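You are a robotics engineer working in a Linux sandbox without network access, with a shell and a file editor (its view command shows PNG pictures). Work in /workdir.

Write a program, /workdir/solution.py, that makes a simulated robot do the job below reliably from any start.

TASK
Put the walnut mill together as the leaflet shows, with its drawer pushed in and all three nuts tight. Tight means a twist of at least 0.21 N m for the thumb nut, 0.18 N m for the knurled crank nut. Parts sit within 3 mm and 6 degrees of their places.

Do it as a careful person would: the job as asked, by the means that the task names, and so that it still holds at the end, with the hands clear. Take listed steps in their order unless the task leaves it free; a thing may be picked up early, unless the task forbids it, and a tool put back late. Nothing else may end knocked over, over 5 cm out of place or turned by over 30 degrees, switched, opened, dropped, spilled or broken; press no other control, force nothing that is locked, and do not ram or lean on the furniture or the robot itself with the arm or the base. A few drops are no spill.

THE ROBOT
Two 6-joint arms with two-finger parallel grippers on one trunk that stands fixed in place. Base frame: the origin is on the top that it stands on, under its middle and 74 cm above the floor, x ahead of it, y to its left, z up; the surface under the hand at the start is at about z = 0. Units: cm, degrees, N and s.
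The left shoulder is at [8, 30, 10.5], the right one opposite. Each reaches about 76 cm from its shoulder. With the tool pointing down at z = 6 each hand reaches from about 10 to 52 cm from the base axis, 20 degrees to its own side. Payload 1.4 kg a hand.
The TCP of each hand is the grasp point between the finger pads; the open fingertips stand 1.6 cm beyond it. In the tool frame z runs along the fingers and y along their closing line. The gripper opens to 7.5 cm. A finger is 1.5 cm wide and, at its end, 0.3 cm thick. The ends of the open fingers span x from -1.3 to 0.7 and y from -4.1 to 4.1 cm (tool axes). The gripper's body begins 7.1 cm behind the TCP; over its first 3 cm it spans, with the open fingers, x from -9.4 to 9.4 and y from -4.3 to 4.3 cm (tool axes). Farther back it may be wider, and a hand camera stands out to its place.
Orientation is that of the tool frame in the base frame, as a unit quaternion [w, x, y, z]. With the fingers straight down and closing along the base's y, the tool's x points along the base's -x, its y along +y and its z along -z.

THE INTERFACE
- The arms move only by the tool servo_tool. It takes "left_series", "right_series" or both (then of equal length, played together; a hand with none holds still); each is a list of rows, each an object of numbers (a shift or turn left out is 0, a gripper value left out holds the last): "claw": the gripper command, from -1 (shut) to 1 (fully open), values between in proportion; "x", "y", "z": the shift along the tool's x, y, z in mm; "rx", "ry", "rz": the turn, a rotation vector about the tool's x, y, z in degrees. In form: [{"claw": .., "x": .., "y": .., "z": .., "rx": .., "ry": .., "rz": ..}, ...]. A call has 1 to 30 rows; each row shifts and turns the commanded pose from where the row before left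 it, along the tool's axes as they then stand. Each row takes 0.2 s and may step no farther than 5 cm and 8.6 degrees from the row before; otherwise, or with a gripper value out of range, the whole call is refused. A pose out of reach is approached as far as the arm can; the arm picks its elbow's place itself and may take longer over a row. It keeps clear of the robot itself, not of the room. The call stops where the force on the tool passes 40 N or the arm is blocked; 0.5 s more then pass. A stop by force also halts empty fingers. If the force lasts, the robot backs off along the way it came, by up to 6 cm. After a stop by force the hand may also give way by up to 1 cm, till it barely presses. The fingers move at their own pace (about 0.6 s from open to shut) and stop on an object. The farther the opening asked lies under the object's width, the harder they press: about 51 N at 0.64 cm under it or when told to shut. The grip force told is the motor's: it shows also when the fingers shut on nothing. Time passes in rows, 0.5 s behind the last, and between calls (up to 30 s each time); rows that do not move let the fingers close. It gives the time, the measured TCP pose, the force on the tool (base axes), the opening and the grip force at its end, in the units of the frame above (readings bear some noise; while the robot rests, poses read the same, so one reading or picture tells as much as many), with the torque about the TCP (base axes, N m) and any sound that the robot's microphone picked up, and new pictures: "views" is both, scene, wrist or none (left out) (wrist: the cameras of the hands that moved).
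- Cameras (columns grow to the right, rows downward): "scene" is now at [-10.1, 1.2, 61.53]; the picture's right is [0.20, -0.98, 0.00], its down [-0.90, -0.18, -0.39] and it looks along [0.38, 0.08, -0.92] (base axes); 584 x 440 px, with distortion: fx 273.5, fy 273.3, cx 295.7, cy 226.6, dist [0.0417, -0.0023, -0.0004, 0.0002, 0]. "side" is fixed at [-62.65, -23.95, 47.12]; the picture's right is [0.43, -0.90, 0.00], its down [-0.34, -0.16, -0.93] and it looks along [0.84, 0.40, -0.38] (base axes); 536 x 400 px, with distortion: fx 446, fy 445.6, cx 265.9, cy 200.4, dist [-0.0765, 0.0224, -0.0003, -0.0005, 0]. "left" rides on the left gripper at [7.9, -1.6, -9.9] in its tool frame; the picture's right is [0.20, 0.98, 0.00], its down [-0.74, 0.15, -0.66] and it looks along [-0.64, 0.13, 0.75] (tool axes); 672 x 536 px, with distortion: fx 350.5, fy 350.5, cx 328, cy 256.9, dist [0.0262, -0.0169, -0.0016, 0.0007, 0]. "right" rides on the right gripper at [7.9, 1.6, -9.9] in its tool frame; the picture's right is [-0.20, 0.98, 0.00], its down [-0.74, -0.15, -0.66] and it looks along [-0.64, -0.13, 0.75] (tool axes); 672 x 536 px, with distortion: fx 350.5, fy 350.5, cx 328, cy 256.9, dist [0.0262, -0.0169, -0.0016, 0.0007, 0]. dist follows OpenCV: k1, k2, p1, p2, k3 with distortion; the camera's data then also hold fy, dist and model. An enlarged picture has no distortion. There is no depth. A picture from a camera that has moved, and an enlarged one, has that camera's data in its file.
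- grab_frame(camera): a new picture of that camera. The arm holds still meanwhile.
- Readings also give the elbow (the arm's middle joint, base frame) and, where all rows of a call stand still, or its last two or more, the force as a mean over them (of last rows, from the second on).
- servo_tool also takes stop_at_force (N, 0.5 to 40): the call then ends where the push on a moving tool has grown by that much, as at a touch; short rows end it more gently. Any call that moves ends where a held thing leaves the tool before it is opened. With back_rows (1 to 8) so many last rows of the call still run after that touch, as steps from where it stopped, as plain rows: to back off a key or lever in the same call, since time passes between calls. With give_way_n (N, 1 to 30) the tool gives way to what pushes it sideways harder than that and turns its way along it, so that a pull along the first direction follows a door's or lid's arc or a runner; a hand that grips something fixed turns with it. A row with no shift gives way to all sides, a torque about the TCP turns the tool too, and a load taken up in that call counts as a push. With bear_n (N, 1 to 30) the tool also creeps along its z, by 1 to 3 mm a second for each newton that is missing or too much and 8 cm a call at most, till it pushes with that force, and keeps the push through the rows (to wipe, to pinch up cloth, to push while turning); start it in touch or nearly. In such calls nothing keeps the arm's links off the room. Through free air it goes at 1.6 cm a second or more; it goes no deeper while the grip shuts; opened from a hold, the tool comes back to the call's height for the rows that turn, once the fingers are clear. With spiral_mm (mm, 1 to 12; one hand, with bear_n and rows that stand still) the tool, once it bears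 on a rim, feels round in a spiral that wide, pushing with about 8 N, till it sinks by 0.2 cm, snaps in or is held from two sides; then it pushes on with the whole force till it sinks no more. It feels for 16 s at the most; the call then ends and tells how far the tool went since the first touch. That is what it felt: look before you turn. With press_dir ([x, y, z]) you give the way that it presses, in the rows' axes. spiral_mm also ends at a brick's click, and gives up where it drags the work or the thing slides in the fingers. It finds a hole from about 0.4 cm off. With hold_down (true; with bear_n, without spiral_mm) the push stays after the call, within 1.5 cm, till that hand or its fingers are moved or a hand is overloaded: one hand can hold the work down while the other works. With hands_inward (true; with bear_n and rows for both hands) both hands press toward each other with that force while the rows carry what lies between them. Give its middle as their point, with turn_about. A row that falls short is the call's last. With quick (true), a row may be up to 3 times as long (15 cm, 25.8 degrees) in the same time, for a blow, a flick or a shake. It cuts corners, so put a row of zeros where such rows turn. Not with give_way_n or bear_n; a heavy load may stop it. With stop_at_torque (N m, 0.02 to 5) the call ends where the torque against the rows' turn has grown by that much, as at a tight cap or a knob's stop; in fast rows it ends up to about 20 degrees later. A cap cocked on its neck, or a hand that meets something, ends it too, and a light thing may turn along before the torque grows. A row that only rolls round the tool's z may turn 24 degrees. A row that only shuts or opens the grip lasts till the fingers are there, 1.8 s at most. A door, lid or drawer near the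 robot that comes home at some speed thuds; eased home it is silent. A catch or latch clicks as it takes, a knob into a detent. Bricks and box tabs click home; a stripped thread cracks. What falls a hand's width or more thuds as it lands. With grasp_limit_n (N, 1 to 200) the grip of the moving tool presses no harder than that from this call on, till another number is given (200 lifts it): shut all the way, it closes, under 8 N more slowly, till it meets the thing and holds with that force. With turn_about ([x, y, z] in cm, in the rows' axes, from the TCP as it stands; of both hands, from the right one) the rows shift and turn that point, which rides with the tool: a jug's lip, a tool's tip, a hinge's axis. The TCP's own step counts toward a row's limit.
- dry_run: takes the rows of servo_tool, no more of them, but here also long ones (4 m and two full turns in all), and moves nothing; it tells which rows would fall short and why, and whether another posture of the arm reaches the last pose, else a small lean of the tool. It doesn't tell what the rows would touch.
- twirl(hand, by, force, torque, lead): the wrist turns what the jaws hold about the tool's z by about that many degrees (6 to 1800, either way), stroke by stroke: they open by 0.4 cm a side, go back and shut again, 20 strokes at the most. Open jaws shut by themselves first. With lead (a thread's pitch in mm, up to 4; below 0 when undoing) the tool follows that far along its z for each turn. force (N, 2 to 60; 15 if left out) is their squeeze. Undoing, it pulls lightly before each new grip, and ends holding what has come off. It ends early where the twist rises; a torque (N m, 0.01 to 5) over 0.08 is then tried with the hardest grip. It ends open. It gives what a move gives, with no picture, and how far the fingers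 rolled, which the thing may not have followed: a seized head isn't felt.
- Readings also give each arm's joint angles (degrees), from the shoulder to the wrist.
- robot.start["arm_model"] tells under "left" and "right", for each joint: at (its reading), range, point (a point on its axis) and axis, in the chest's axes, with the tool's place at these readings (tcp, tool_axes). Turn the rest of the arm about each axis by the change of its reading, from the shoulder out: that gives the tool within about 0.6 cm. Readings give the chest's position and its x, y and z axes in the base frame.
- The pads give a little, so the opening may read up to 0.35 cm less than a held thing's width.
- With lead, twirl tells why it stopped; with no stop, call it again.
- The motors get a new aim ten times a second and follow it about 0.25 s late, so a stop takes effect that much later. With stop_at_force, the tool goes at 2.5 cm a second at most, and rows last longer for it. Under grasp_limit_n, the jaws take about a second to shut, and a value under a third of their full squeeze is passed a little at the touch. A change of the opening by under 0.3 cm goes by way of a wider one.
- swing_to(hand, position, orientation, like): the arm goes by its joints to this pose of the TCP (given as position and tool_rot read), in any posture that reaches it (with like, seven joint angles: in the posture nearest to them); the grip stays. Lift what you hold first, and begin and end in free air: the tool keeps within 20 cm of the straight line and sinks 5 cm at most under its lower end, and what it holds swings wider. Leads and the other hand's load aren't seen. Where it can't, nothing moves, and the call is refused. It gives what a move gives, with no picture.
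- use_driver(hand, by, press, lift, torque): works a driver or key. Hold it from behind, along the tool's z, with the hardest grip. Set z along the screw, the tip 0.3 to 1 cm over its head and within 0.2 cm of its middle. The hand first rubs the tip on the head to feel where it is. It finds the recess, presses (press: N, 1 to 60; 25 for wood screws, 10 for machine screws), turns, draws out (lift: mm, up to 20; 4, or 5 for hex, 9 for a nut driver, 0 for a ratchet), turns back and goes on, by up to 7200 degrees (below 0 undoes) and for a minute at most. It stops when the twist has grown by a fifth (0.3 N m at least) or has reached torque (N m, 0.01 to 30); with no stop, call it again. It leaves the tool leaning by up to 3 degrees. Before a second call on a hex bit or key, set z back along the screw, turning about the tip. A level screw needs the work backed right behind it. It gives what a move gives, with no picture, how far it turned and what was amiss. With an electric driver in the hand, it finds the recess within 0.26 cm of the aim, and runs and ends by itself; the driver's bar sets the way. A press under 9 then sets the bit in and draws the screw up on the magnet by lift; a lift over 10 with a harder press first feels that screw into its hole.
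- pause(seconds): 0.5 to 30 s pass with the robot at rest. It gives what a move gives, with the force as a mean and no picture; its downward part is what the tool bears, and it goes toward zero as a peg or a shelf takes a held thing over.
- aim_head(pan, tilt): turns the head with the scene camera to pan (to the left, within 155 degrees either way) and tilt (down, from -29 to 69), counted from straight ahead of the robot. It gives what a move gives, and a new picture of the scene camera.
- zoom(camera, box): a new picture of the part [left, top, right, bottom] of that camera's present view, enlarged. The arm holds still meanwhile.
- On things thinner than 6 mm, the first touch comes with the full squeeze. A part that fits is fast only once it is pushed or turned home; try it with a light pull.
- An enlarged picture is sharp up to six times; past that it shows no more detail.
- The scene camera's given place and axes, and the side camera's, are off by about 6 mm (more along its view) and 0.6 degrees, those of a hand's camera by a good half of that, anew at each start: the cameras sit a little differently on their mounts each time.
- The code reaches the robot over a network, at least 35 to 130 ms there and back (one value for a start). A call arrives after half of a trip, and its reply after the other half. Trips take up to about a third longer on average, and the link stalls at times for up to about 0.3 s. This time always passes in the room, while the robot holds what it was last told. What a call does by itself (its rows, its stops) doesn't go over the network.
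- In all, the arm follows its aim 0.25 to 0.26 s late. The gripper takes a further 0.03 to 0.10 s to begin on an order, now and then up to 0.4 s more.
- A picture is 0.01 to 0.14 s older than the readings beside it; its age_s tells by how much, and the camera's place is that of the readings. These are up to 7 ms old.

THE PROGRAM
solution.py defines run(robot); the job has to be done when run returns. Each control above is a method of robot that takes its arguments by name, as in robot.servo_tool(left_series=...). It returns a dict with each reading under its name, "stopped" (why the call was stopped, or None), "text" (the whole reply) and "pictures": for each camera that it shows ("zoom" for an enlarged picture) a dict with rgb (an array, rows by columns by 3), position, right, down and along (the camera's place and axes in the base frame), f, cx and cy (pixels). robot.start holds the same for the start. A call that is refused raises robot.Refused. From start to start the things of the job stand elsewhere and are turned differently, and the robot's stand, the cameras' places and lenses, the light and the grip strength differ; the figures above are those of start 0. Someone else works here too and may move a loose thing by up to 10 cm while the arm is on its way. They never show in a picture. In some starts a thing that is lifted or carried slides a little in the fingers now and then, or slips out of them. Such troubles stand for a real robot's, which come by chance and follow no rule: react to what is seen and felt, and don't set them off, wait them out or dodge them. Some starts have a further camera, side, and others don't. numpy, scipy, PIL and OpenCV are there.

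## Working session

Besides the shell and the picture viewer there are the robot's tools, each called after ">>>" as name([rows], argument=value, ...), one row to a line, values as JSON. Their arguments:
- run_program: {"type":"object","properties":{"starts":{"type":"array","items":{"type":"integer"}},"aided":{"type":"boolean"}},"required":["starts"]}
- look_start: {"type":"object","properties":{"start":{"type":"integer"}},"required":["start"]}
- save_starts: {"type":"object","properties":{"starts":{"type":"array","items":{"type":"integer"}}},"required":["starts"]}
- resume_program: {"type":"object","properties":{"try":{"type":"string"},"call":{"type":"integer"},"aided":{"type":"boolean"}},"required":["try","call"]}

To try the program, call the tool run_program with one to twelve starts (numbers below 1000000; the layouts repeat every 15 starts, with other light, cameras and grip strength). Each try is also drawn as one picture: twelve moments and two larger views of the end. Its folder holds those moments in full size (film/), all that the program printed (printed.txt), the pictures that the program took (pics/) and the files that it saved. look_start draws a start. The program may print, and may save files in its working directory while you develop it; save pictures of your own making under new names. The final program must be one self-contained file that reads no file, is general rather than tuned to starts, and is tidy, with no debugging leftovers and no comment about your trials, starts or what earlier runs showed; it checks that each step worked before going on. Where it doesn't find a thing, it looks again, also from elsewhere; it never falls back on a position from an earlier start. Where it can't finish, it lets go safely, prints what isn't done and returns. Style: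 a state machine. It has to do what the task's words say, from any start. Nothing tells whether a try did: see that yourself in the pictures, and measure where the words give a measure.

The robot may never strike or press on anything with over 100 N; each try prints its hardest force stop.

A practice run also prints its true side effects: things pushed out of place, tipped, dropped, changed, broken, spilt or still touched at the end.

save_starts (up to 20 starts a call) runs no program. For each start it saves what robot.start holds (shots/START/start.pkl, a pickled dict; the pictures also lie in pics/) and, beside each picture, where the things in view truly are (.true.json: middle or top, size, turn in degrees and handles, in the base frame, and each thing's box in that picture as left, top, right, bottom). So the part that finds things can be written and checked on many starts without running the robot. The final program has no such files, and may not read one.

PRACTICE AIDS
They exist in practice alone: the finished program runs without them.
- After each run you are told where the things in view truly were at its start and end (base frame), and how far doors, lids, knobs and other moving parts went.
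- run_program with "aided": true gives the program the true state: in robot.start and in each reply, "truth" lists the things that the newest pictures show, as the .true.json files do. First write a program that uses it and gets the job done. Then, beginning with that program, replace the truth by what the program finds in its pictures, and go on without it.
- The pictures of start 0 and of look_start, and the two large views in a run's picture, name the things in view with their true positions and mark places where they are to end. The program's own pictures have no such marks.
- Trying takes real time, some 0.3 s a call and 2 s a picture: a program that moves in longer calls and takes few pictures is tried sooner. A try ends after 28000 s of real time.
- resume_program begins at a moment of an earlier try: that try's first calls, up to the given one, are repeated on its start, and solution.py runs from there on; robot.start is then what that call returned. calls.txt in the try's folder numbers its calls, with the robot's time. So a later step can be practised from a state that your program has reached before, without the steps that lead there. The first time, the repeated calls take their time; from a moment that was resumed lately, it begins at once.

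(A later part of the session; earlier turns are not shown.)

```bash
cd /workdir && cat src/s50_plan.py
```

```text
# ----------------------------------------------------------------------------
# Planning: clearances, ways through the air, and which hand holds a part how.
# ----------------------------------------------------------------------------

GRID_LOW, GRID_CELLS = vec(-30, -85, 0), (131, 171, 50)
GROUND = np.moveaxis(np.indices((*GRID_CELLS[:2], 1)), 0, -1)[:, :, 0] + GRID_LOW
STAND_OFF, PUSH_GAP, KNOB_OPENING = 6.0, 0.7, 4.6
SPARE_OPENINGS = (2.6, 1.5, 0.9)
RELAY_COST = 5.0


def cheapest(plans):
    return min((plan for plan in plans if plan and np.isfinite(plan.cost)), key=lambda plan: plan.cost, default=None)


def strain(side, q):
    """How poor postures are; infinite where the arm folds onto itself or is stretched right out."""
    cost = 2 * np.maximum(1 - joint_room(side, q) / 20, 0) ** 2 + (q[..., 4] / 70) ** 4 + 0.3 * (q[..., 5] / 100) ** 2
    folded = np.linalg.norm(links(side, q)[4][..., :2, 3] - ROOT[side][:2], axis=-1) < 7
    cost += np.maximum(-q[..., 1] / 25 - 1, 0) ** 2 + np.maximum((55 - q[..., 2]) / 13, 0) ** 2
    return np.where(folded | (q[..., 2] < 28), np.inf, cost)


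def way_out(tools):
    """The direction in which open fingers leave what they held: between backward and upward."""
    y, z = tools[..., :3, 1], tools[..., :3, 2]
    way = 0.9 * (UP - y * y[..., 2:]) - z
    return way / np.linalg.norm(way, axis=-1, keepdims=True)


def coming_and_going(tools, opening):
    return [(moved(tools, back * way_out(tools)), opening, 0.2 * back) for back in (0, 1.5, 3.5, STAND_OFF)]


def off_segment(points, a, b):
    a, ray = a[..., None, :], (b - a)[..., None, :]
    share = np.clip(((points - a) * ray).sum(-1, keepdims=True) / (ray ** 2).sum(-1, keepdims=True), 0, 1)
    return np.linalg.norm(points - a - share * ray, axis=-1)


def arm_bulk(side, q, width):
    """Spheres around a whole arm, with a margin around the links that swing."""
    fingers, balls = apply(forward(side, q), [(-2.5, 0, -4.5), (-0.7, 0, -0.3)]), ARM_BALLS[side]
    return Balls(np.vstack([ball_centres(side, q), fingers]),
                 np.r_[balls[:, 3] + np.where(balls[:, 4], 1.5, 0.3), 3.8 + width / 2, 1.6 + width / 2])


class Room:
    """All that an arm must keep clear of."""

    def __init__(self, arms, parts):
        self.arms, self.parts, self.slack = arms, parts, 0.0
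        self.rest = {side: vec(0, -35, 100, 55, 0, 0) for side in SIDES}
        self.failures = {side: np.zeros((0, 6)) for side in SIDES}
        self.set_clutter(np.zeros(GRID_CELLS[:2]))

    def shun(self, arm):
        """Notes that something went wrong in an arm's present posture, so that later plans differ."""
        self.failures[arm.side] = np.vstack([self.failures[arm.side], arm.posture])

    def set_clutter(self, heights):
        grid = np.moveaxis(np.indices(GRID_CELLS, np.float32), 0, -1) + GRID_LOW.astype(np.float32)
        solid = grid[..., 2] < heights[..., None]
        for ball in POLE_BALLS:
            near = tuple(slice(max(int(c) - 7, 0), int(c) + 8) for c in ball[:3] - GRID_LOW)
            solid[near] |= np.linalg.norm(grid[near] - ball[:3], axis=-1) < ball[3]
        self.heights = heights
        self.clutter = np.float32(ndimage.distance_transform_edt(~solid) - ndimage.distance_transform_cdt(solid) - 0.3)

    def choose_rests(self):
        """Finds each arm a high posture in which it is out of the way, and clear of the walls."""
        for side, outward in zip(SIDES, (1, -1)):
            postures = np.array(list(product(outward * np.arange(-40.0, 26, 5), (-35, -20), [100], (45, 60), [0], [0])))
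            room = self.clearance(self.arms[side], postures, FULL_OPENING).min(1)
            self.rest[side] = postures[np.argmax(postures @ (outward, -1, 0, -0.3, 0, 0) + 15 * np.minimum(room, 4))]

    def distance(self, points, ignore=()):
        """From the clutter and the parts that no hand holds."""
        near = ndimage.map_coordinates(self.clutter, (points - GRID_LOW).T, order=1, mode="nearest")
        for part in self.parts:
            if part.found and part not in ignore and not isinstance(part.parent, Hand):
                close = np.flatnonzero(cdist(points, [part.middle])[:, 0] < part.shape.radius + 7)
                near[close] = np.minimum(near[close], part.distance(points[close]))
        return near

    def other_arm(self, arm, resting):
        other = self.arms[SIDES[1 - SIDES.index(arm.side)]]
        return arm_bulk(other.side, self.rest[other.side] if resting else other.posture, other.width)

    def clearance(self, arm, q, opening, ignore=(), load=None, other=None):
        """For many postures, the room left to the fingertips, the rest of the fingers, the arm, and the load."""
        frames = links(arm.side, q)
        tools = frames[-1]
        spread = np.multiply.outer(np.broadcast_to(opening, len(q)) / 2, FINGER_BALLS[:, 4])
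        fingers = apply(tools, FINGER_BALLS[:, :3]) + spread[..., None] * tools[:, None, :3, 1]
        balls = ARM_BALLS[arm.side][5:]
        load = np.zeros((0, 3)) if load is None else load
        points = np.concatenate([fingers, ball_centres(arm.side, q)[:, 5:], apply(tools, load)], 1)
        radii = np.r_[FINGER_BALLS[:, 3], balls[:, 3] + 0.5, np.zeros(len(load))]
        group = np.r_[FINGER_BALLS[:, 2] < 0, np.full(len(balls), 2), np.full(len(load), 3)]
        flat = points.reshape(-1, 3)
        other = other or self.other_arm(arm, resting=True)
        near = np.minimum(self.distance(flat, ignore), other.distance(flat)).reshape(len(q), -1)
        shoulder, elbow = frames[1][:, :3, 3], frames[2][:, :3, 3]
        own = np.minimum(off_segment(points, shoulder * (1, 1, 0), shoulder) - 5.4, off_segment(points, shoulder, elbow) - 4.5)
        own[:, len(FINGER_BALLS) + np.flatnonzero(balls[:, 4] < 4)] = np.inf
        near = np.minimum(np.minimum(near, own), points[..., 2]) - radii
        return np.stack([near[:, group == k].min(1, initial=9.0) for k in range(4)], 1)

    def with_least_slack(self, plan):
        """What a planning function gives with the usual margins or, failing that, with narrower ones."""
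        for self.slack in (0.0, 0.4):
            result = plan()
            if result:
                break
        self.slack = 0.0
        return result

    def cost(self, arm, stages, cost=0.0, ignore=(), other=None):
        """How poor each of many sequences is; a stage is (tool poses, openings, room wanted)."""
        count, slack = len(stages[0][0]), self.slack
        cost = cost + np.zeros(count)
        postures, worst = np.zeros((len(stages), count, 6)), np.zeros((2, count))
        alive = np.flatnonzero(np.isfinite(cost))
        for q, (tools, _, wanted) in zip(postures, stages):
            q[alive] = solve(arm.side, tools[alive])
            alive = alive[joint_room(arm.side, q[alive]) > 5 - 10 * slack - 5 * min(np.max(wanted), 1)]
        for q in postures:
            shunned = 2.5 * np.exp(-(cdist(q[alive], self.failures[arm.side]) / 35) ** 2).sum(1)
            worst[0, alive] = np.maximum(worst[0, alive], strain(arm.side, q[alive]) + shunned)
        for q, (_, opening, wanted) in zip(postures, stages):
            alive = alive[np.isfinite(worst[:, alive]).all(0)]
            for some in np.array_split(alive, 1 + len(alive) // 200) if len(alive) else ():
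                room = self.clearance(arm, q[some], np.broadcast_to(opening, count)[some], ignore, other=other) - wanted
                lack = np.maximum(-room.min(1), 0)
                crowding = np.exp(-np.maximum(room[:, :3], 0) / (0.3, 0.5, 1.2)) @ (1.0, 2.0, 2.5) + 6 * lack
                crowding[lack > slack + 0.8 * np.max(wanted)] = np.inf
                worst[1, some] = np.maximum(worst[1, some], crowding)
        total = np.full(count, np.inf)
        total[alive] = (cost + worst.sum(0))[alive]
        return total

    def viewpoint(self, arm, point, radius, rise=(10, 35), unlike=None, screens=()):
        """A pose from which the hand's camera sees a ball around a point, at an angle to another line of sight."""
        count = 2500
        azimuth, distance = RANDOM.uniform(0, 360, count), RANDOM.uniform(22, 60, count)
        sight = shift(*point) @ rot_z(azimuth) @ rot_x(90 + RANDOM.uniform(*rise, count))
        sight = moved(sight, -distance[:, None] * sight[:, :3, 2])
        aside = rot_z(RANDOM.uniform(-100, 100, count)) @ rot_y(RANDOM.uniform(-22, 22, count)) @ rot_x(-20)
        tools = sight @ aside @ inverse(arm.camera.local)
        cost = 0.03 * distance + 0.01 * np.linalg.norm(solve(arm.side, tools) - arm.posture, axis=1)
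        if unlike is not None:
            cost += 6 * (sight[:, :2, 2] @ unit(unlike[:2])) ** 4
        other = self.other_arm(arm, resting=False)
        cost = self.cost(arm, [(tools, FULL_OPENING, 5.0)], cost, other=other)
        best = [k for k in np.argsort(cost)[:80] if np.isfinite(cost[k])]
        targets = point + RANDOM.normal(size=(40, 3)) * radius / 2.5
        for k in best:
            hidden = other.blocks(targets, sight[k, :3, 3])
            for body in screens:
                back = inverse(body.world)
                hidden |= body.shape.blocks(apply(back, targets), apply(back, sight[k, :3, 3]))
            cost[k] += 10 * hidden.mean()
        return tools[min(best, key=cost.__getitem__)] if best else None

    def route(self, arm, goal):
        """Postures from where the arm is to a goal posture, as clear as can be had; None if there are none."""
        load = apply(arm.held.local, arm.held.shape.skin) if arm.held else None
        other, start = self.other_arm(arm, resting=False), arm.posture
        weights = vec(0.6, 0.6, 0.5, 0.3, 0.25, 0.12)

        def room_at(q):
            return self.clearance(arm, q, arm.width, load=load, other=other).min(1)

        def leg_cost(a, b):
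            length = norm((b - a) * weights)
            room = room_at(np.linspace(a, b, 3 + int(length / 1.2)))
            return length * (1 + 25 * np.mean(np.maximum(1 - room / 3.5, 0) ** 2)) + 1e-6 if room.min() > least else np.inf

        least = min(0.8, room_at(np.array([start, goal])).min() - 0.15)
        for count in (40, 120, 300):
            via = start + (goal - start) * np.clip(RANDOM.uniform(-0.3, 1.3, (count, 1)), 0, 1)
            via[:, 1:4] += (vec(-15, 85, 60) - via[:, 1:4]) * RANDOM.uniform(0, 1, (count, 1))
            via += RANDOM.normal(size=via.shape) * math.sqrt(count)
            via = np.clip(via, JOINT_LOW[arm.side] + 7, JOINT_HIGH[arm.side] - 7)
            via = via[(room_at(via) > 1.5) & (strain(arm.side, via) < 3)]
            nodes = np.vstack([start, goal, via])
            costs = cdist(nodes * weights, nodes * weights) + 1e-6
            known = np.zeros(costs.shape, bool)
            for _ in range(4 * count):
                lengths, next_node = dijkstra(np.where(known, costs, 2.0 * costs) + 2, indices=1, return_predecessors=True)
                if not np.isfinite(lengths[0]):
                    break
                path = [0]
                while path[-1] != 1:
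                    path.append(next_node[path[-1]])
                new = [(a, b) for a, b in zip(path, path[1:]) if not known[a, b]]
                if not new:
                    return nodes[path]
                for a, b in new:
                    costs[a, b] = costs[b, a] = leg_cost(nodes[a], nodes[b])
                    known[a, b] = known[b, a] = True
        return None


class Holds:
    """For each grasp, the best way for one arm to have it on a part that is at one of some places.

    The part must be free to make the given moves from there, and the open hand to come and go at the first of them.
    """

    def __init__(self, room, arm, grasps, places, moves, ignore, wanted=True):
        tools, widths = grasps[:2]
        at = (places[:, None] @ tools).reshape(-1, 4, 4)
        width = np.tile(widths, len(places))
        allowed = np.where(np.tile(np.broadcast_to(wanted, len(tools)), len(places)), 0.0, np.inf)
        carried = room.cost(arm, [(move @ at, width, 0.0) for move in moves[1:]], allowed, ignore)
        costs = []
        for k, spare in enumerate(SPARE_OPENINGS):
            opening = np.minimum(width + spare, FULL_OPENING)
            costs.append(room.cost(arm, coming_and_going(moves[0] @ at, opening), 0.5 * carried + 0.5 * k ** 2, ignore))
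        costs = np.reshape(costs, (-1, len(tools)))
        best = costs.argmin(0)
        self.cost, self.place = costs.min(0), places[best % len(places)]
        self.tool = self.place @ tools
        self.width = widths
        self.opening = np.minimum(widths + np.take(SPARE_OPENINGS, best // len(places)), FULL_OPENING)


class Carry:
    """One arm takes a part and brings it to its seat, or to a spot on the table where it can be taken better."""

    def __init__(self, arm, part, pick, drop, grasp, cost, moves, sway):
        self.arm, self.part, self.cost, self.moves, self.sway = arm, part, cost, moves, sway
        self.grip = inverse(part.world) @ pick.tool[grasp]
        self.width, self.opening = pick.width[grasp], pick.opening[grasp]
        self.goal, self.release = drop.tool[grasp] @ inverse(self.grip), drop.opening[grasp]
        self.tools, self.planned = np.array([pick.tool[grasp], drop.tool[grasp]]), True

    @property
    def final(self):
        return self.sway is not None

    def renew(self, room, goals):
        """Chooses among goals for the part as it now sits in the hand. Tells whether one can be reached."""
        self.grip = inverse(self.part.local)
        grasps, places = (self.grip[None], vec(self.width)), self.part.kind.alike(goals)
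        drop = room.with_least_slack(lambda: cheapest([Holds(room, self.arm, grasps, places, self.moves, ())]))
        if drop:
            self.goal, self.release = drop.place[0], drop.opening[0]
        return drop is not None

    def tool_for(self, place):
        """Where the tool must be for the held part to be at a place; a round part's turn is left as planned."""
        spin = yaw_of(self.grip @ self.part.local) if self.part.kind.round else 0.0
        return place @ rot_z(spin) @ inverse(self.part.local)


LIFT = [shift(z=z) for z in (0.0, 2.0, 5.0)]


def free_spots(room, part, keep_clear=()):
    """Poses of a part on the open table between the arms, the roomiest first."""
    xy = np.array([(x, y, 0.5) for x in range(14, 50, 2) for y in range(-30, 31, 2)], float)
    space = room.distance(xy, [part])
    for other in room.parts:
        if other.found and other is not part:
            space = np.minimum(space, cdist(xy[:, :2], apply(other.world, other.shape.skin)[:, :2]).min(1))
    if len(keep_clear):
        space = np.minimum(space, cdist(xy[:, :2], keep_clear[:, :2]).min(1) - 3)
    reach = np.max([np.linalg.norm(xy[:, :2] - ROOT[side][:2], axis=1) for side in SIDES], 0)
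    merit = np.minimum(space - part.shape.radius, 6) - 0.2 * np.maximum(reach - 42, 0) - 0.02 * abs(xy[:, 0] - 26)
    merit[space < 0.6 * part.shape.radius + 1.5] = -np.inf
    spots = []
    while len(spots) < 6 and np.isfinite(merit.max()):
        spots.append(xy[merit.argmax()])
        merit[np.linalg.norm(xy - spots[-1], axis=1) < 9] = -np.inf
    return spots


def lying_poses(room, part, spot, rests):
    """The ways in which a part fits on a spot."""
    poses = (place for rest in rests for place in moved(part.kind.lying(rest, 30), spot * (1, 1, 0)))
    return [place for place in poses if room.distance(apply(place, part.shape.skin), [part]).min() > 1.5]


def plan_carry(room, part, seats=(), ways_in=(), lift=LIFT, keep_clear=()):
    """The first carry of the best plan that brings a part to one of some seats, or just away if there are none.

    A way in is a sway with the moves that it leads to.
    """
    kind, arms = part.kind, list(room.arms.values())
    poorness = kind.grasps[2]

    def holds_at(places, free_to, wanted=(True, True)):
        return [Holds(room, arm, kind.grasps, kind.alike(places), free_to, [part], some) for arm, some in zip(arms, wanted)]

    def consider(drops, onward, sway=None, moves=LIFT):
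        total = to_take + [holds.cost for holds in drops] + onward
        k, grasp = np.unravel_index(total.argmin(), total.shape)
        if np.isfinite(total[k, grasp]):
            plans.append(Carry(arms[k], part, picks[k], drops[k], grasp, total[k, grasp], moves, sway))

    picks, plans = holds_at([part.world], lift), []
    to_take = np.array([holds.cost for holds in picks]) + poorness
    if not np.isfinite(to_take.min()):
        return None
    to_seat, floor = np.full(to_take.shape, np.inf), to_take.min()
    for sway, moves in ways_in:
        drops = holds_at(seats, moves)
        costs = np.array([holds.cost for holds in drops])
        consider(drops, costs + poorness + 0.6 * norm(sway), sway, moves)
        if plans and cheapest(plans).cost < 7:
            return cheapest(plans)
        to_seat = np.minimum(to_seat, 2 * costs + poorness + 0.6 * norm(sway))
        floor = to_take.min() + RELAY_COST + (to_seat + poorness).min()
    if not np.isfinite(floor):
        return None
    usual = part.lies_as_usual
    wanted = (to_take < to_take.min() + 2) | (to_seat < to_seat.min() + 3) | (not usual)
    stops = []
    for spot in free_spots(room, part, keep_clear):
        if plans and cheapest(plans).cost < floor + 3:
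            break
        stops += [holds_at([place], LIFT[::2], wanted)
                  for place in lying_poses(room, part, spot, kind.rests[:1] if usual else kind.rests)]
        ease = np.array([[holds.cost for holds in stop] for stop in stops]).reshape(-1, *to_take.shape)
        in_hand, onward = to_seat, np.zeros(len(stops))
        for _ in range(3 if seats else 0):
            onward = RELAY_COST + (ease + poorness + in_hand).min((1, 2))
            in_hand = np.minimum(to_seat, (ease + onward[:, None, None]).min(0, initial=np.inf))
        for stop, rest_cost in zip(stops, onward):
            consider(stop, rest_cost)
    return cheapest(plans)


ATTITUDES = np.array([tool_pose((0, 0, 0), azimuth, lean) @ rot_z(roll)
                      for azimuth in range(0, 360, 15) for lean in range(0, 91, 10) for roll in range(-90, 91, 30)
                      if lean or not roll])
LEVEL_ATTITUDES = ATTITUDES[abs(ATTITUDES[:, 2, 1]) < 0.01]


class Push:
    """How shut fingertips best push a part, at a point of it, through a straight stroke."""

    def __init__(self, room, part, point, stroke):
        self.cost, way = np.inf, unit(stroke)
        tools = ATTITUDES[ATTITUDES[:, :3, 2] @ way > -0.2] @ shift(0.12, 0, -1.4)
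        fingers = apply(tools, FINGER_BALLS[:, :3])
        ahead = (fingers @ way - np.clip(np.linalg.norm(np.cross(fingers, way), axis=2) - 1, 0, 9)).max(1)
        tools = moved(tools, point - np.outer(ahead + PUSH_GAP, way))
        for arm in room.arms.values():
            costs = room.cost(arm, coming_and_going(tools, 0.0), 2 * ahead)
            for share, stages in ((0.5, 1), (1.0, 4)):
                with part.imagined(moved(part.world, share * stroke)):
                    costs = room.cost(arm, coming_and_going(moved(tools, share * stroke), 0.0)[:stages], 0.6 * costs)
            if costs.min() < self.cost:
                first = tools[costs.argmin()]
                self.cost, self.arm, self.tools = costs.min(), arm, np.array([first, moved(first, stroke)])


class Strokes:
    """The widest sweep in which one arm can turn a nut on an upright thread: from the first azimuth down to the last."""

    PAD_HEIGHT, STEP = 1.2, 7.5

    def __init__(self, room, arm, nut, seat, other=None):
        self.arm, self.opening = arm, nut.kind.pinches[0][1] + 1.6
        self.cost, self.counterhold = np.inf, None
        azimuths = bearing(seat - ROOT[arm.side]) + self.STEP * np.arange(-13, 14)
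        leans = np.arange(18, 61, 6)
        tools = np.array([self.tool(seat, azimuth, lean) for lean in leans for azimuth in azimuths])
        stages = [(moved(tools, UP * rise), self.opening, (-0.15, 0, 0, 0)) for rise in (0, 0.8)]
        costs = room.cost(arm, stages, ignore=[nut], other=other).reshape(len(leans), -1)
        entries = room.cost(arm, coming_and_going(tools, self.opening)[1:], ignore=[nut], other=other).reshape(costs.shape)
        for lean, cost, entry in zip(leans, costs, entries):
            for low, high in zip(*np.triu_indices(len(azimuths), 4)):
                some = slice(low, high + 1)
                total = cost[some].max() + 0.3 * entry[some].min() + 60 / min(high - low, 17) + (lean / 45) ** 4
                if total < self.cost:
                    self.cost, self.lean, self.first, self.last = total, lean, azimuths[high], azimuths[low]
                    self.entry = azimuths[some][entry[some].argmin()]
                    self.tools = np.array([self.tool(seat, self.first), self.tool(seat, self.last)])

    def tool(self, nut_place, azimuth, lean=None):
        return tool_pose(nut_place + UP * self.PAD_HEIGHT, azimuth, lean or self.lean) @ shift(*-PAD)

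    def arc(self, nut_place, start, end, step=7.8):
        return [self.tool(nut_place, a) for a in np.linspace(start, end, 2 + int(abs(end - start) / step))[1:]]

    @property
    def azimuth(self):
        middle = (self.first + self.last) / 2
        return middle + wrap(bearing(self.arm.hand.world[:3, 1]) - 90 - middle)


def levelled(crank, seat):
    """The crank's pose once it is lifted level under its nut's seat."""
    return shift(*seat - 0.8 * UP) @ rot_z(bearing(crank.world[:3, 0]))


def plan_counterhold(room, crank, nut, seat):
    """The best strokes for one hand on the crank's nut while the other holds the crank level by its knob."""
    level = levelled(crank, seat)
    tools = moved(LEVEL_ATTITUDES @ shift(*-PAD), apply(level, CRANK_KNOB))
    grips, plans = inverse(level) @ tools, []
    for holder, turner in (room.arms.values(), reversed(room.arms.values())):
        costs = room.cost(holder, coming_and_going(crank.world @ grips, KNOB_OPENING), abs(grips[:, 0, 1]))
        with crank.imagined(level):
            costs = room.cost(holder, coming_and_going(tools, KNOB_OPENING), 0.5 * costs)
            away = tools[:, :3, 2] @ (unit(seat - ROOT[turner.side]) + level[:3, 0] - 2 * UP)
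            for k in {(costs + weight * away).argmin() for weight in (0.5, 1.5, 4.0)}:
                if np.isfinite(costs[k]):
                    strokes = Strokes(room, turner, nut, seat, arm_bulk(holder.side, solve(holder.side, tools[k]), 2.5))
                    strokes.cost, strokes.counterhold = strokes.cost + costs[k], grips[k]
                    plans.append(strokes)
    return cheapest(plans)
```

```bash
cd /workdir && cat src/s25_parts.py src/s28_frames.py src/s30_fit.py; cat hooks.py build.sh
```

```text
# ----------------------------------------------------------------------------
# The mill's parts. Each has its origin on its axis, at its lower end; the front is toward -y.
# ----------------------------------------------------------------------------

POSTS = (5.38, -5.38)


def rod(radius, low, high, **more):
    return Lathe((radius, low), (radius, high), **more)


def nut_shape(radius, bore):
    return Shape(Lathe((0.92, 0), (0.92, 0.5), (radius, 0.5), (radius, 1.4), cuts=[rod(bore, 0, 1.4)]))


BASE = Shape(
    box(7.47, (-11.48, 6.36), (0, 1.52)),
    box(6.21, 6.03, (1.52, 9.3), cuts=[box(4.6, (-7, 5), (1.5, 6.0)), rod(2.1, 5, 9.4)]),
    box(6.86, 6.43, (9.3, 9.8), cuts=[rod(2.0, 9.3, 9.8)]),
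    rod(3.5, 9.8, 10.6, cuts=[rod(2.69, 9.8, 10.6), box(0.47, 4, (9.8, 10.601))]),
    rod(0.88, 6.2, 7.8, cuts=[rod(0.45, 6.6, 7.8)]),
    *[Lathe((0.4, 9.8), (0.4, 18.7), (0.3, 18.85), at=shift(x)) for x in POSTS])
DRAWER = Shape(
    box(4.4, (-3.8, 6.65), (0, 3.95), cuts=[box(4.05, (-3.45, 6.3), (0.3, 3.95))]),
    box(5.2, (-4.6, -3.8), (0, 4.5)),
    Lathe((0.9, -6.65), (0.9, -5.75), (0.4, -5.75), (0.4, -4.6), at=shift(z=2.4) @ rot_x(-90)))
RING = Shape(
    rod(2.6, 0, 2, cuts=[rod(1.85, 0, 2)]),
    *[box(0.39, reach, (0, 0.8)) for reach in ((2.5, 3.3), (-3.3, -2.5))])
SPINDLE = Shape(
    Lathe((0.4, 0), (0.4, 3.1), (1.65, 3.1), (0.85, 5.5), (0.6, 5.5), (0.6, 12.6)),
    box(0.4, 0.4, (12.6, 13.3)),
    rod(0.3, 13.3, 14.9))
HOPPER = Shape(Lathe((3.3, 0), (3.3, 1.2), (3.1, 1.2), (4.3, 4.2), (4.3, 5.4),
                     cuts=[Lathe((2.68, 0), (2.68, 1.2), (4.0, 4.2), (4.0, 5.4))]))
BRIDGE = Shape(box(6.8, 1.5, (0, 1), cuts=[rod(0.96, 0, 1), *[rod(0.48, 0, 1, at=shift(x)) for x in POSTS]]))
BUSHING = Shape(Lathe((0.87, 0), (0.87, 1), (1.3, 1), (1.3, 2.1), cuts=[rod(0.65, 0, 2.1)]))
CRANK = Shape(
    rod(1.3, 0, 0.8, cuts=[box(0.48, 0.48, (0, 0.8))]),
    box((0.9, 9.3), 0.82, (0, 0.7)),
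    Lathe((0.6, 0.7), (1.26, 2.15), (1.26, 3.75), (0.8, 4.4), at=shift(8.25)))
THUMB_NUT = nut_shape(1.48, 0.48)
CRANK_NUT = nut_shape(1.27, 0.385)
BLOCK = Shape(box(3.5, 3.5, (0, 3), cuts=[rod(0.48, 0, 3)]))
LEAFLET = Shape(Prism(*[[(x, 0, 0), (x, 15.1, 26.5), (x, 19, 0)] for x in (-21, 21)]), vague=[box(22, (15.3, 20), 27)])


# ----------------------------------------------------------------------------
# Where things are: a tree of frames, estimated together by one Kalman filter.
# ----------------------------------------------------------------------------


class Belief:
    """The joint covariance of all frames that are in doubt."""

    def __init__(self):
        self.slots = {}
        self.covariance = np.zeros((0, 0))

    def widen(self, frame, covariance):
        if frame not in self.slots:
            self.slots[frame] = slice(len(self.covariance), len(self.covariance) + len(covariance))
            self.covariance = np.pad(self.covariance, (0, len(covariance)))
        self.covariance[self.slots[frame], self.slots[frame]] += covariance

    def fade(self, frame, keep):
        if frame in self.slots:
            self.covariance[:, self.slots[frame]] *= keep
            self.covariance.T[:, self.slots[frame]] *= keep

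    def freedom(self, frames):
        """How the frames' twists, and all estimates with them, follow from independent unit errors."""
        choice = np.zeros((6 * len(frames), len(self.covariance)))
        for k, frame in enumerate(frames):
            choice[6 * k:6 * k + 6, self.slots[frame]] = frame.basis
        values, axes = np.linalg.eigh(choice @ self.covariance @ choice.T)
        axes, sizes = axes[:, values > 1e-8], np.sqrt(values[values > 1e-8])
        return axes * sizes, self.covariance @ choice.T @ axes / sizes

    def update(self, gain, state, covariance):
        for frame, slot in self.slots.items():
            frame.nudge(gain[slot] @ state)
        self.covariance += gain @ (covariance - np.eye(len(state))) @ gain.T
        self.covariance = (self.covariance + self.covariance.T) / 2


class Frame:
    """A pose that hangs on a parent frame. The one without a parent is the robot's base."""

    basis = np.eye(6)

    def __init__(self, parent=None, local=None):
        self.parent, self.local = parent, np.eye(4) if local is None else local
        self.belief = Belief() if parent is None else parent.belief

    @property
    def world(self):
        return self.local if self.parent is None else self.parent.world @ self.local

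    @property
    def place(self):
        return self.world[:3, 3].copy()

    def within(self, other):
        return inverse(other.world) @ self.world

    def hangs_on(self, other):
        return self is other or (self.parent is not None and self.parent.hangs_on(other))

    def nudge(self, change):
        self.local = self.local @ twisted(change)

    def put(self, parent, world=None):
        """Hangs it on a parent, where it is or at a new pose, free of doubt."""
        self.local = inverse(parent.world) @ (self.world if world is None else world)
        self.parent = parent
        self.belief.fade(self, 0.0)
        return self

    @contextmanager
    def imagined(self, world):
        """Has it at another pose for a while."""
        local, self.local = self.local, inverse(self.parent.world) @ world
        yield
        self.local = local

    def loosen(self, along, about, axes=None):
        """Adds doubt: so much along and about its own axes, or those of a given pose."""
        spread = np.diag(np.r_[np.broadcast_to(along, 3), np.broadcast_to(about, 3)])
        if axes is not None:
            spread = twist_map(inverse(axes) @ self.world) @ spread
        self.belief.widen(self, spread @ spread.T)
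        return self


class Body(Frame):
    def __init__(self, shape, parent, local=None):
        super().__init__(parent, local)
        self.shape = shape

    @property
    def middle(self):
        return apply(self.world, self.shape.middle)

    @property
    def corners(self):
        return apply(self.world, self.shape.corners)

    def distance(self, points):
        return self.shape.distance(apply(inverse(self.world), points))

    def loosen_flat(self, along, about):
        """Adds the doubt of a thing that may have slid on the table."""
        return self.loosen((along, along, 0), (0, 0, about), shift(*self.middle))


class Hand(Frame):
    """The true tool pose: the motors' reading, corrected by what the pictures have taught about the arm.

    The errors are a passing twist, the misplacement of the stand and of each link, and each joint's offset and sag.
    """

    PASSING = np.repeat((0.06, 0.15), 3)
    LASTING = np.concatenate([np.repeat((0.7, 0.8) + 6 * (0.3, 0.3), 3), np.repeat((1.4, 1.0), 6)])

    def __init__(self, side, base, reading):
        super().__init__(base, reading)
        self.side, self.reading = side, reading
        self.errors = np.zeros(6 + len(self.LASTING))
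        self.belief.widen(self, np.diag(np.r_[self.PASSING, self.LASTING] ** 2))
        self.read(reading)

    def slopes(self, reading):
        q = solve(self.side, reading)
        *frames, tool = links(self.side, q)
        by_joint = jacobian(self.side, q)
        own = np.kron(np.eye(2), tool[:3, :3].T) @ by_joint
        by_link = [twist_map(inverse(frame) @ tool) for frame in (shift(*ROOT[self.side]), *frames)]
        return np.hstack([np.eye(6), *by_link, own, own * by_joint[2] / 0.35])

    def read(self, reading):
        distance, angle = gap(self.reading, reading)
        keep = np.ones(len(self.errors))
        keep[:6] = 0.95 * math.exp(-distance / 25 - angle / 60)
        self.errors *= keep
        self.belief.fade(self, keep)
        self.belief.widen(self, np.diag((1 - keep ** 2) * np.r_[self.PASSING, self.LASTING] ** 2))
        self.reading, self.basis = reading, self.slopes(reading)
        self.nudge(0.0)

    def nudge(self, change):
        self.errors += change
        self.local = self.reading @ twisted(self.basis @ self.errors)

    def reading_for(self, true):
        reading = true @ inverse(twisted(self.basis @ self.errors))
        for _ in range(2):
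            reading = true @ inverse(twisted(self.slopes(reading) @ self.errors))
        return reading


# ----------------------------------------------------------------------------
# Fitting the models' edges to pictures.
# ----------------------------------------------------------------------------

BINS = 12


class Picture:
    """A picture without distortion, taken from a camera frame (x right, y down, z along)."""

    def __init__(self, rgb, focal, centre, camera):
        self.rgb, self.focal, self.centre, self.camera = rgb, focal, np.asarray(centre, float), camera
        self.size = np.array(rgb.shape[1::-1])
        self.masked = np.zeros(rgb.shape[:2], np.uint8)

    @cached_property
    def tones(self):
        level = max(float(np.percentile(self.rgb[::4, ::4, 1], 90)), 40.0)
        return cv2.GaussianBlur(np.sqrt(self.rgb.astype(np.float32) / level + 0.04), (0, 0), 0.8)

    @cached_property
    def edge_gaps(self):
        """At half size, for each direction of an edge's normal, the distance to the nearest such edge."""
        edges, angle = find_edges(cv2.pyrDown(self.tones))
        gaps = [cv2.distanceTransform((~(edges & (abs(wrap(angle - 180 * k / BINS, 180)) < 17))).astype(np.uint8),
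                                      cv2.DIST_L2, 3) for k in range(BINS)]
        return np.minimum(2 * np.array(gaps), 500)

    def project(self, points):
        seen = apply(inverse(self.camera.world), points)
        depth = np.maximum(seen[..., 2:], 0.01)
        return seen[..., :2] / depth * self.focal + self.centre, depth[..., 0]

    def shows(self, pixels, border=3):
        inside = ((pixels > border) & (pixels < self.size - 1 - border)).all(-1)
        at = pixels[inside].round().astype(int)
        inside[inside] = self.masked[at[:, 1], at[:, 0]] == 0
        return inside


def find_edges(tones):
    """Thin edges above the picture's own grain, and the direction of the gradient."""
    dx, dy = cv2.Sobel(tones, cv2.CV_32F, 1, 0) / 8, cv2.Sobel(tones, cv2.CV_32F, 0, 1) / 8
    xx, yy, xy = (dx * dx).mean(2), (dy * dy).mean(2), (dx * dy).mean(2)
    angle = 0.5 * np.arctan2(2 * xy, xx - yy)
    strength = np.sqrt(np.hypot(xx - yy, 2 * xy))
    floor = 10000 * float(np.clip(2.2 * np.percentile(strength[::2, ::2], 40), 0.004, 0.009))
    edges = cv2.Canny((10000 * strength * np.cos(angle)).astype(np.int16),
                      (10000 * strength * np.sin(angle)).astype(np.int16), floor, 2 * floor, L2gradient=True)
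    return edges > 0, np.degrees(angle)


class Sight:
    """The edge points of one body that one picture should show."""

    def __init__(self, picture, body, occluders, most=420):
        self.picture, self.body = picture, body
        world, eye = body.world, picture.camera.place
        points, tangents, out = body.shape.edges(apply(inverse(world), eye))
        pixels, depth = picture.project(apply(world, points))
        length = np.linalg.norm(picture.project(apply(world, points + EDGE_STEP * tangents))[0] - pixels, axis=1)
        length = np.minimum(length, 40) * (picture.shows(pixels) & (depth > 2))
        spacing = max(3.0, length.sum() / (2 * most))
        keep = np.flatnonzero(np.diff(np.floor(np.cumsum(length) / spacing), prepend=0))
        for other in [body] + [o for o in occluders if o is not body]:
            back = inverse(other.world)
            keep = keep[~other.shape.blocks(apply(back @ world, points[keep] + 0.04 * out[keep]), apply(back, eye))]
        self.points, self.tangents = points[keep], tangents[keep]
        self.likely = np.zeros(len(keep))

    @property
    def matched(self):
        return self.likely > 0.3

    def linearise(self, loose):
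        """Pixels, their derivatives by the fit's state, and pixels per cm."""
        points = apply(self.body.world, self.points)
        camera = self.picture.camera
        pixels, depth = self.picture.project(points)
        slope = (pixels - self.picture.centre) / self.picture.focal
        axes = camera.world[:3, :3].T
        scale = self.picture.focal / depth
        by_point = (axes[None, :2] - slope[..., None] * axes[2]) * scale[:, None, None]
        by_twist = np.concatenate([by_point, np.radians(np.cross(points[:, None], by_point))], 2)
        twists = sum((self.body.hangs_on(frame) - camera.hangs_on(frame)) * twist_map(inverse(frame.world)) @ spread
                     for frame, spread in loose.items())
        return pixels, by_twist @ twists, scale

    def normals(self):
        world = self.body.world
        along = (self.picture.project(apply(world, self.points + 0.01 * self.tangents))[0]
                 - self.picture.project(apply(world, self.points))[0])
        along /= np.linalg.norm(along, axis=1, keepdims=True) + 1e-12
        return np.stack([-along[:, 1], along[:, 0]], 1)

    def probe(self, pixels, reach):
        """Notes the picture's edges across each model edge: their offsets and how marked they are."""
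        self.origin, self.normal = pixels, self.normals()
        along = np.stack([self.normal[:, 1], -self.normal[:, 0]], 1)
        steps = np.arange(-reach - 2, reach + 3)
        line = pixels[:, None] + steps[:, None] * self.normal[:, None]
        profile = np.mean([cv2.remap(self.picture.tones, (line + k * along[:, None]).astype(np.float32), None,
                                     cv2.INTER_LINEAR, borderMode=cv2.BORDER_REPLICATE)
                           for k in (-3, -1.5, 0, 1.5, 3)], 0)
        slope = np.sqrt(((profile[:, 2:] - profile[:, :-2]) ** 2).mean(2)) / 2
        before, here, after = slope[:, :-2], slope[:, 1:-1], slope[:, 2:]
        grain = float(np.clip(4 * np.percentile(slope, 35), 0.006, 0.02))
        marked = ((here > before) & (here >= after)) * here ** 3 / (here ** 3 + grain ** 3)
        marked *= (here / (here.max(1, keepdims=True) + 1e-9)) ** 0.4
        offset = steps[2:-2] + np.clip(0.5 * (after - before) / np.maximum(2 * here - before - after, 1e-9), -1, 1)
        best = np.argsort(-marked, axis=1)[:, :4]
        self.offset, self.marked = np.take_along_axis(offset, best, 1), np.take_along_axis(marked, best, 1)

    def match(self, pixels, width):
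        """For each point, how far off the likeliest edge lies. Notes how likely it is."""
        miss = self.offset - ((pixels - self.origin) * self.normal).sum(1)[:, None]
        likely = self.marked * np.exp(-0.5 * (miss / width[:, None]) ** 2)
        pick = np.arange(len(miss)), likely.argmax(1)
        self.likely = likely[pick]
        return miss[pick]


class Fit:
    """Moves the frames, within their doubt, until the bodies' edges lie on the pictures' edges."""

    def __init__(self, pairs, occluders=()):
        self.pairs, self.occluders = pairs, occluders
        self.belief = pairs[0][1].belief
        frames = [f for f in self.belief.slots if any(b.hangs_on(f) != p.camera.hangs_on(f) for p, b in pairs)]
< truncated lines 333-336 >
...elf.first = {frame: frame.local.copy() for frame in frames}
        self.state = np.zeros(spread.shape[1])
        self.firmness = np.eye(len(self.state))
        self.look()

    def look(self):
        sights = [Sight(picture, body, self.occluders) for picture, body in self.pairs]
        self.sights = [s for s in sights if len(s.points) > 3]

    def set_state(self, state):
        self.state = state
        for frame, spread in self.loose.items():
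            frame.local = self.first[frame] @ twisted(spread @ state)

    def undo(self):
        for frame in self.loose:
            frame.local = self.first[frame]
        return self

    def accept(self):
        self.undo()
        self.belief.covariance = self.prior
        self.belief.update(self.gain, self.state, np.linalg.inv(self.firmness))
        return self

    def search(self, count=1500):
        """Anneals a cloud of guesses on the edge distances, then refines the best of them."""
        terms = []
        for sight in self.sights:
            pixels, slopes, _ = sight.linearise(self.loose)
            normal = sight.normals()
            bins = np.round(np.arctan2(normal[:, 1], normal[:, 0]) * BINS / math.pi).astype(int) % BINS
            some = slice(None, None, 1 + sum(len(s.points) for s in self.sights) // 260)
            terms.append((sight.picture.edge_gaps, pixels[some], slopes[some], bins[some]))
        if not terms:
            return self
        slopes = np.concatenate([t[2] for t in terms]).reshape(-1, len(self.state))
        stiffness, axes = np.linalg.eigh(2 * slopes.T @ slopes / len(slopes))
        axes, stiffness = axes[:, stiffness > 1], stiffness[stiffness > 1]
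        width = max(math.sqrt(stiffness.sum()) / 3.5, 3.0)
        here = self.state @ axes
        cloud = RANDOM.normal(size=(2 * count, len(stiffness))) * 1.2 - here
        cloud[0] = 0
        while len(stiffness):
            score = -0.004 * ((cloud + here) ** 2).sum(1)
            for gaps, pixels, slope, bins in terms:
                shifts = cloud @ (slope @ axes).reshape(-1, len(stiffness)).T
                at = (pixels + shifts.reshape(len(cloud), -1, 2)) / 2 + 0.5
                column = np.clip(at[..., 0].astype(int), 0, gaps.shape[2] - 1)
                row = np.clip(at[..., 1].astype(int), 0, gaps.shape[1] - 1)
                score += (1 / (1 + (gaps[bins, row, column] / width) ** 2)).sum(1) * 2 / len(slopes)
            cloud = np.tile(cloud[np.argsort(-score)[:count // 15]], (15, 1))
            if width < 2.5:
                break
            width *= 0.7
            scatter = RANDOM.normal(size=cloud.shape) / np.sqrt(stiffness / (0.8 * width) ** 2 + 3)
            cloud[count // 15:] += scatter[count // 15:]
        self.set_state(self.state + axes @ cloud[0])
        self.look()
        return self.refine()

    def refine(self, widths=(6.0, 3.0, 1.5)):
        for width in widths:
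            for step in range(4):
                self.firmness, pull = np.eye(len(self.state)), -self.state
                for sight in self.sights:
                    pixels, slopes, scale = sight.linearise(self.loose)
                    if step == 0:
                        sight.probe(pixels, int(2.5 * width) + 3)
                    miss = sight.match(pixels, np.hypot(width * 0.85 ** step, 0.012 * scale))
                    weight = sight.likely / (sight.likely + 0.2) / (2 * np.hypot(0.6, 0.02 * scale)) ** 2
                    rows = np.einsum("nc,nck->nk", sight.normal, slopes)
                    self.firmness += rows.T @ (rows * weight[:, None])
                    pull = pull + rows.T @ (weight * miss)
                self.set_state(self.state + np.linalg.solve(self.firmness, pull))
        return self

    def support(self, body=None, picture=None):
        """The share of the expected edge points that were found, on a body and what hangs on it."""
        matched = [s.matched for s in self.sights
                   if (body is None or s.body.hangs_on(body)) and picture in (None, s.picture)]
        return sum(m.sum() for m in matched) / (sum(len(m) for m in matched) + 5)


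def agreement(sights):
    return sum(s.likely.sum() for s in sights) / (sum(len(s.likely) for s in sights) + 5)


def find_turn(pictures, part, occluders):
    """Turns an almost round part about its axis until its marks lie on the pictures' edges."""
    shape, period = part.kind.marks
    marks, first, scores = Body(shape, part), part.local, []
    angles = wrap(np.arange(0, period, 3.0), period)
    for angle in angles:
        part.local = first @ rot_z(angle)
        sights = [sight for sight in (Sight(picture, marks, occluders, 60) for picture in pictures) if len(sight.points) > 3]
        for sight in sights:
            pixels, depth = sight.picture.project(apply(marks.world, sight.points))
            sight.probe(pixels, 6)
            sight.match(pixels, np.hypot(1.0, 0.025 * sight.picture.focal / depth))
        scores.append(agreement(sights))
    part.local = first
    if max(scores) > scores[0] + 0.04:
        part.local = first @ rot_z(angles[np.argmax(scores)])
        part.loosen(0.03, (0.5, 0.5, 3.0))
    return part.local is not first

# ---- development hooks ----
import pickle,sys,os,traceback,types,re,time
exec(open('/workdir/truth.py').read())
np.set_printoptions(precision=2,suppress=True,linewidth=200)
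G=globals()
STATIC={**{n:v for n,v in G.items() if isinstance(v,(Shape,Kind))},**{'K'+n:k for n,k in KINDS.items()},**{'F%d'%n:k for n,k in FINGERS.items()},**{'S%d'%n:k for n,k in enumerate(STEPS)}}
class Pk(pickle.Pickler):
    def persistent_id(s,o):
        if isinstance(o,Log): return ('robot',)
        if isinstance(o,type) and G.get(o.__name__) is o and o.__module__==Log.__module__: return ('class',o.__name__)
        if isinstance(o,(Shape,Kind,Step)):
            for n,v in STATIC.items():
                if v is o: return ('static',n)
        if isinstance(o,np.ndarray) and o.size>200000: return ('big',)
def dump(o,f):
    with open(f,'wb') as h: Pk(h).dump(o)
def undump(f,robot=None):
    class U(pickle.Unpickler):
        def persistent_load(s,p): return robot if p[0]=='robot' else G[p[1]] if p[0]=='class' else STATIC[p[1]] if p[0]=='static' else None
    return U(open(f,'rb')).load()
def _gs(s):
    d={k:v for k,v in s.__dict__.items() if k in('focal','centre','camera','size')}
    if getattr(s,'keep',0): d['png']=cv2.imencode('.png',np.dstack([s.rgb,s.masked]),[cv2.IMWRITE_PNG_COMPRESSION,1])[1].tobytes()
    return d
def _ss(s,d):
    s.__dict__.update(d)
    if 'png' in d: a=cv2.imdecode(np.frombuffer(d['png'],np.uint8),-1); s.rgb=a[...,:3].copy(); s.masked=a[...,3].copy()
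    else: s.masked=np.zeros(s.size[::-1],np.uint8)
Picture.__getstate__=_gs; Picture.__setstate__=_ss
class Log:
    n=0; f=None
    def __init__(s,robot): s.r=robot; s.start=robot.start; s.Refused=robot.Refused; s.truth=robot.start.get('truth'); s.L=[]
    def __getattr__(s,n):
        f=getattr(s.r,n)
        def g(**k):
            Log.n+=1; r=f(**k)
            if r.get('truth'): s.truth=r['truth']
            s.L.append((Log.n,n,k,{a:b for a,b in r.items() if a!='pictures'}))
            for l in r.get('text','').split('\n'):
                if not l.startswith(('left_','right_','clock','chest','head','left joints','right joints','taken','stops so far')) and 'of its own' not in l: say('  !!',l[:300])
            return r
        return g
def say(*a):
    if Log.f: _print(Log.n,*a,file=Log.f,flush=True)
    else: _print(*a)
def wrapm(cls,name,after):
    f=getattr(cls,name)
    def g(s,*a,**k): r=f(s,*a,**k); after(s,r,*a,**k); return r
    setattr(cls,name,g)
def _sent(s,r,aims,*a,**k):
    who='<'.join(f.name for f in traceback.extract_stack()[::-1] if f.name not in('g','_sent','send'))
    o=''
    if s.held: 
        d=inverse(JOB.goal.world)@s.held.world; o=f'off {s.held.place-JOB.goal.place} rot {JOB.goal.world[:3,:3]@rotvec_of(d)}'
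    say(' ','<'.join(who.split('<')[:2]),s.side[0],len(aims),'pad',s.pad,'lag',s.lag,'w',s.width,'F',np.array(s.reply[s.side+'_ft_force']),'Tz',s.reply[s.side+'_torque'][2],o)
def drawfit(P,sights,w=480):
    k=w/P.size[0]; im=cv2.resize((255*(P.rgb[:,:,::-1]/255)**.7).astype(np.uint8),None,fx=k,fy=k,interpolation=cv2.INTER_AREA)
    for s in sights:
        if s.picture is not P: continue
        px=(P.project(apply(s.body.world,s.points))[0]+.5)*k-.5
        for (u,v),m in zip(np.clip(px,-9,9000),s.matched): cv2.circle(im,(int(u*8),int(v*8)),5,(0,255,0) if m else (0,0,255),-1,cv2.LINE_AA,3)
    return cv2.resize(im,(w,int(w*.78)))
def nameof(b): return b.kind.name if hasattr(b,'kind') else 'f'
def hook_match():
    m=Worker.match; last={}
    wrapm(Fit,'search',lambda s,r,*a: last.update(F=s,n=last.get('n',0)+1)); wrapm(Fit,'accept',lambda s,r,*a: last.update(F=s))
    def g(s,pictures,needed,*a,**k):
        tag=f'{Log.n:04d}'
        if not os.path.exists(f'look/{tag}.pkl'):
            for P in pictures: P.keep=1
            dump((s,pictures,needed,a,k),f'look/{tag}.pkl')
            for P in pictures: P.keep=0
        b=needed[-1] if needed else s.mill; w0=b.world; l0=b.local.copy(); arm=next((x for x in s.arms.values() if x.camera is pictures[-1].camera),s.arms['left']); h0=arm.pad
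        last['n']=0; r=m(s,pictures,needed,*a,**k); F=last['F']
        cv2.imwrite(f'look/{tag}.jpg',np.hstack([drawfit(P,F.sights) for P in pictures]))
        T=[t for t in (s.robot.truth or []) if TN.get(t['name'])==nameof(b)]; o=''
        if T: t=min(T,key=lambda t:norm(t['centre']-b.middle)); o=f"true-est {t['centre']-b.middle} tilt {t['tilt']}/{tilt_of(b.world):.1f}"
        say('  LOOK',r,last['n'],' '.join(f'{nameof(x)[:7]}={F.support(x):.2f}' for x in dict.fromkeys([b]+[q.body for q in F.sights]) if x is b or x is s.mill),'/'.join(f'{F.support(b,P):.1f}' for P in pictures),'dhand',arm.pad-h0,'dlocal',twist_of(inverse(l0)@b.local),o)
        return r
    Worker.match=g
def layout(): return json.load(open('/workdir/keep/truths.json'))[int(os.getcwd().split('start')[-1])%15]
def hook_find():
    R=[]; wrapm(Search,'rate',lambda s,r,g,*m: R.append((r,m)))
    f=Search.find
    def g(s,top):
        R.clear(); r=f(s,top); p=s.part; C=[(x,m) for x,m in R if m]
        e=lambda m:min([norm(t['centre']-m) for t in layout() if TN.get(t['name'],t['name'])==p.kind.name],default=-1)
        B=[max([x for x,m in C if m[0] is P],key=lambda x:x.merit) for P in dict.fromkeys(m[0] for x,m in C)]
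        say('  FIND',p.kind.name,r,f'pre {max([x.merit for x,m in R if not m],default=0):.2f}',[f'{x.merit:.2f}/{x.fit.support():.2f} e{e(x.middle):.1f} T{tilt_of(x.pose):.0f}' for x in B],p.middle if r else '')
        if r: P=C[-1][1][0]; cv2.imwrite(f'look/{Log.n:04d}_f.jpg',drawfit(P,B[-1].fit.sights))
        return r
    Search.find=g; k=Worker.seek
    def seek(s,P):
        tag=f'look/{Log.n:04d}_seek'; P.keep=1; dump((s,P),tag+'.pkl'); P.keep=0; r=k(s,P)
        S=[Sight(P,p,s.occluders) for p in s.parts if p.found]; cv2.imwrite(tag+'.jpg',drawfit(P,S,1000)); return r
    Worker.seek=seek
    def charted(s,r):
        P=s.scene.last; H=s.room.heights; a=cv2.remap(P.rgb[...,::-1],P.project(GROUND)[0].astype(np.float32),None,cv2.INTER_LINEAR); a=np.uint8(255*(a/255)**.6)
        m=(H>0)&s.top; a[H>99]//=3; a[m]=np.c_[0*H[m],255-H[m]*9,255+0*H[m]]; say('  CHART',s.room.rest['left'][[0,3]],s.room.rest['right'][[0,3]])
        cv2.imwrite(f'look/{Log.n:04d}_chart.png',cv2.resize(a[::-1,::-1],None,fx=3,fy=3,interpolation=0))
    wrapm(Camera,'whole',lambda s,r: setattr(s,'last',r)); wrapm(Worker,'chart',charted)
def truth_survey(s):
    T=json.load(open('/workdir/keep/truths.json')); t0=[t for t in s.robot.start['truth'] if 'base' in t['name']][0]
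    T=min(T,key=lambda L:sum(norm(np.subtract(t['centre'],t0['centre']))+abs(t['yaw']-t0['yaw']) for t in L if 'base' in t['name']))
    if s.mill.found:
        for a in s.arms.values(): s.park(a)
        s.scene.whole(); N=[t for t in s.robot.truth if t['name'] in TN and (t['centre'][2]<5 or 'base' in t['name'])]; say('TRUTH',[(t['name'],t['centre'],t['yaw'],t['tilt']) for t in s.robot.truth if t['name'] in TN]); used=[]
        for t in N:
            c=[p for p in s.parts if p.kind.name==TN[t['name']] and p.parent is s.table and p not in used]
            if c: p=min(c,key=lambda p:norm(p.middle-t['centre'])); used.append(p); p.put(s.table,truth_pose(t)).loosen_flat(.15,1); p.found=True
        return s.choose
    for t in T:
        if t['name'] in TN:
            p=next(p for p in s.parts if p.kind.name==TN[t['name']] and not p.found); p.put(s.table,truth_pose(t)).loosen_flat(.15,1); p.found=True
            if p.kind.name=='spindle': p.loosen(.1,1)
    s.room.set_clutter(truth_heights(T)); s.room.rest={'left':vec(20,-35,100,55,0,0),'right':vec(-20,-35,100,55,0,0)}
    for a in s.arms.values(): s.park(a)
    s.match([s.scene.whole(),s.scene.close_up(s.mill.middle,16)],[s.mill])
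    return s.choose
import json
_print=print
def print(*a,**k):
    _print(*a,**k)
    if Log.f and not k: say('PRINT',*a)
def run(robot):
    global JOB
    R=Log(robot); Log.f=open('trace.txt','w'); os.makedirs('look',exist_ok=True); os.makedirs('ck',exist_ok=True); t0=time.time()
    cv2.setNumThreads(1); CFG.update(CFG.get('by',{}).get(int(os.getcwd().split('start')[-1]),{}))
    wrapm(Arm,'send',_sent); hook_match(); hook_find()
    if CFG.get('truth'): Job.survey=truth_survey; truth_survey.__name__='survey'
    if CFG.get('resume'):
        f=CFG['resume']; JOB,name=undump(f,R); Log.n=int(re.findall(r'ck/(\d+)',f)[0]); JOB.room.set_clutter(JOB.room.heights)
    else: JOB,name=Job(R),'prepare'; JOB.done=CFG.get('first',0)
    def enter(s,state):
        name=state.__name__; dump((s,name),f'ck/{Log.n:04d}_{name}.pkl'); c=s.plan
        say('STATE',name,STEPS[min(s.done,len(STEPS)-1)].name,f't={time.time()-t0:.0f} cpu={time.process_time():.0f}',f'{c.part.kind.name} {c.arm.side} cost {c.cost:.1f} final {c.final} w {c.width} pad {apply(c.grip,PAD)} q {solve(c.arm.side,c.part.world@c.grip).round()} -> {solve(c.arm.side,c.goal@c.grip).round()}' if name=='fetch' else '')
        if name=='choose':
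            while s.done in CFG.get('skip',()): s.done+=1
        if CFG.get('until') and eval(CFG['until']): raise KeyboardInterrupt
    try:
        if CFG.get('exp'): G[CFG['exp']](JOB,R)
        else:
            e=Job.enter; Job.enter=lambda s,state:(enter(s,state),e(s,state))[1]; JOB.work(getattr(JOB,name))
    except KeyboardInterrupt: print('until',JOB.done,round(time.time()-t0))
    except Exception: say(traceback.format_exc()); print(traceback.format_exc()[-400:])
    finally: dump((JOB,'choose'),f'ck/{Log.n:04d}_end.pkl'); pickle.dump(R.L,open('log.pkl','wb'))
#!/bin/bash
# usage: build.sh "dict(cfg)" [experiment file]   |  build.sh final
cd /workdir
if [ "$1" = final ]; then cat src/s*.py > solution.py; else { cat src/s*.py hooks.py $2; echo "CFG=$1"; } > solution.py; fi
python3 -m py_compile solution.py && wc -l solution.py
```

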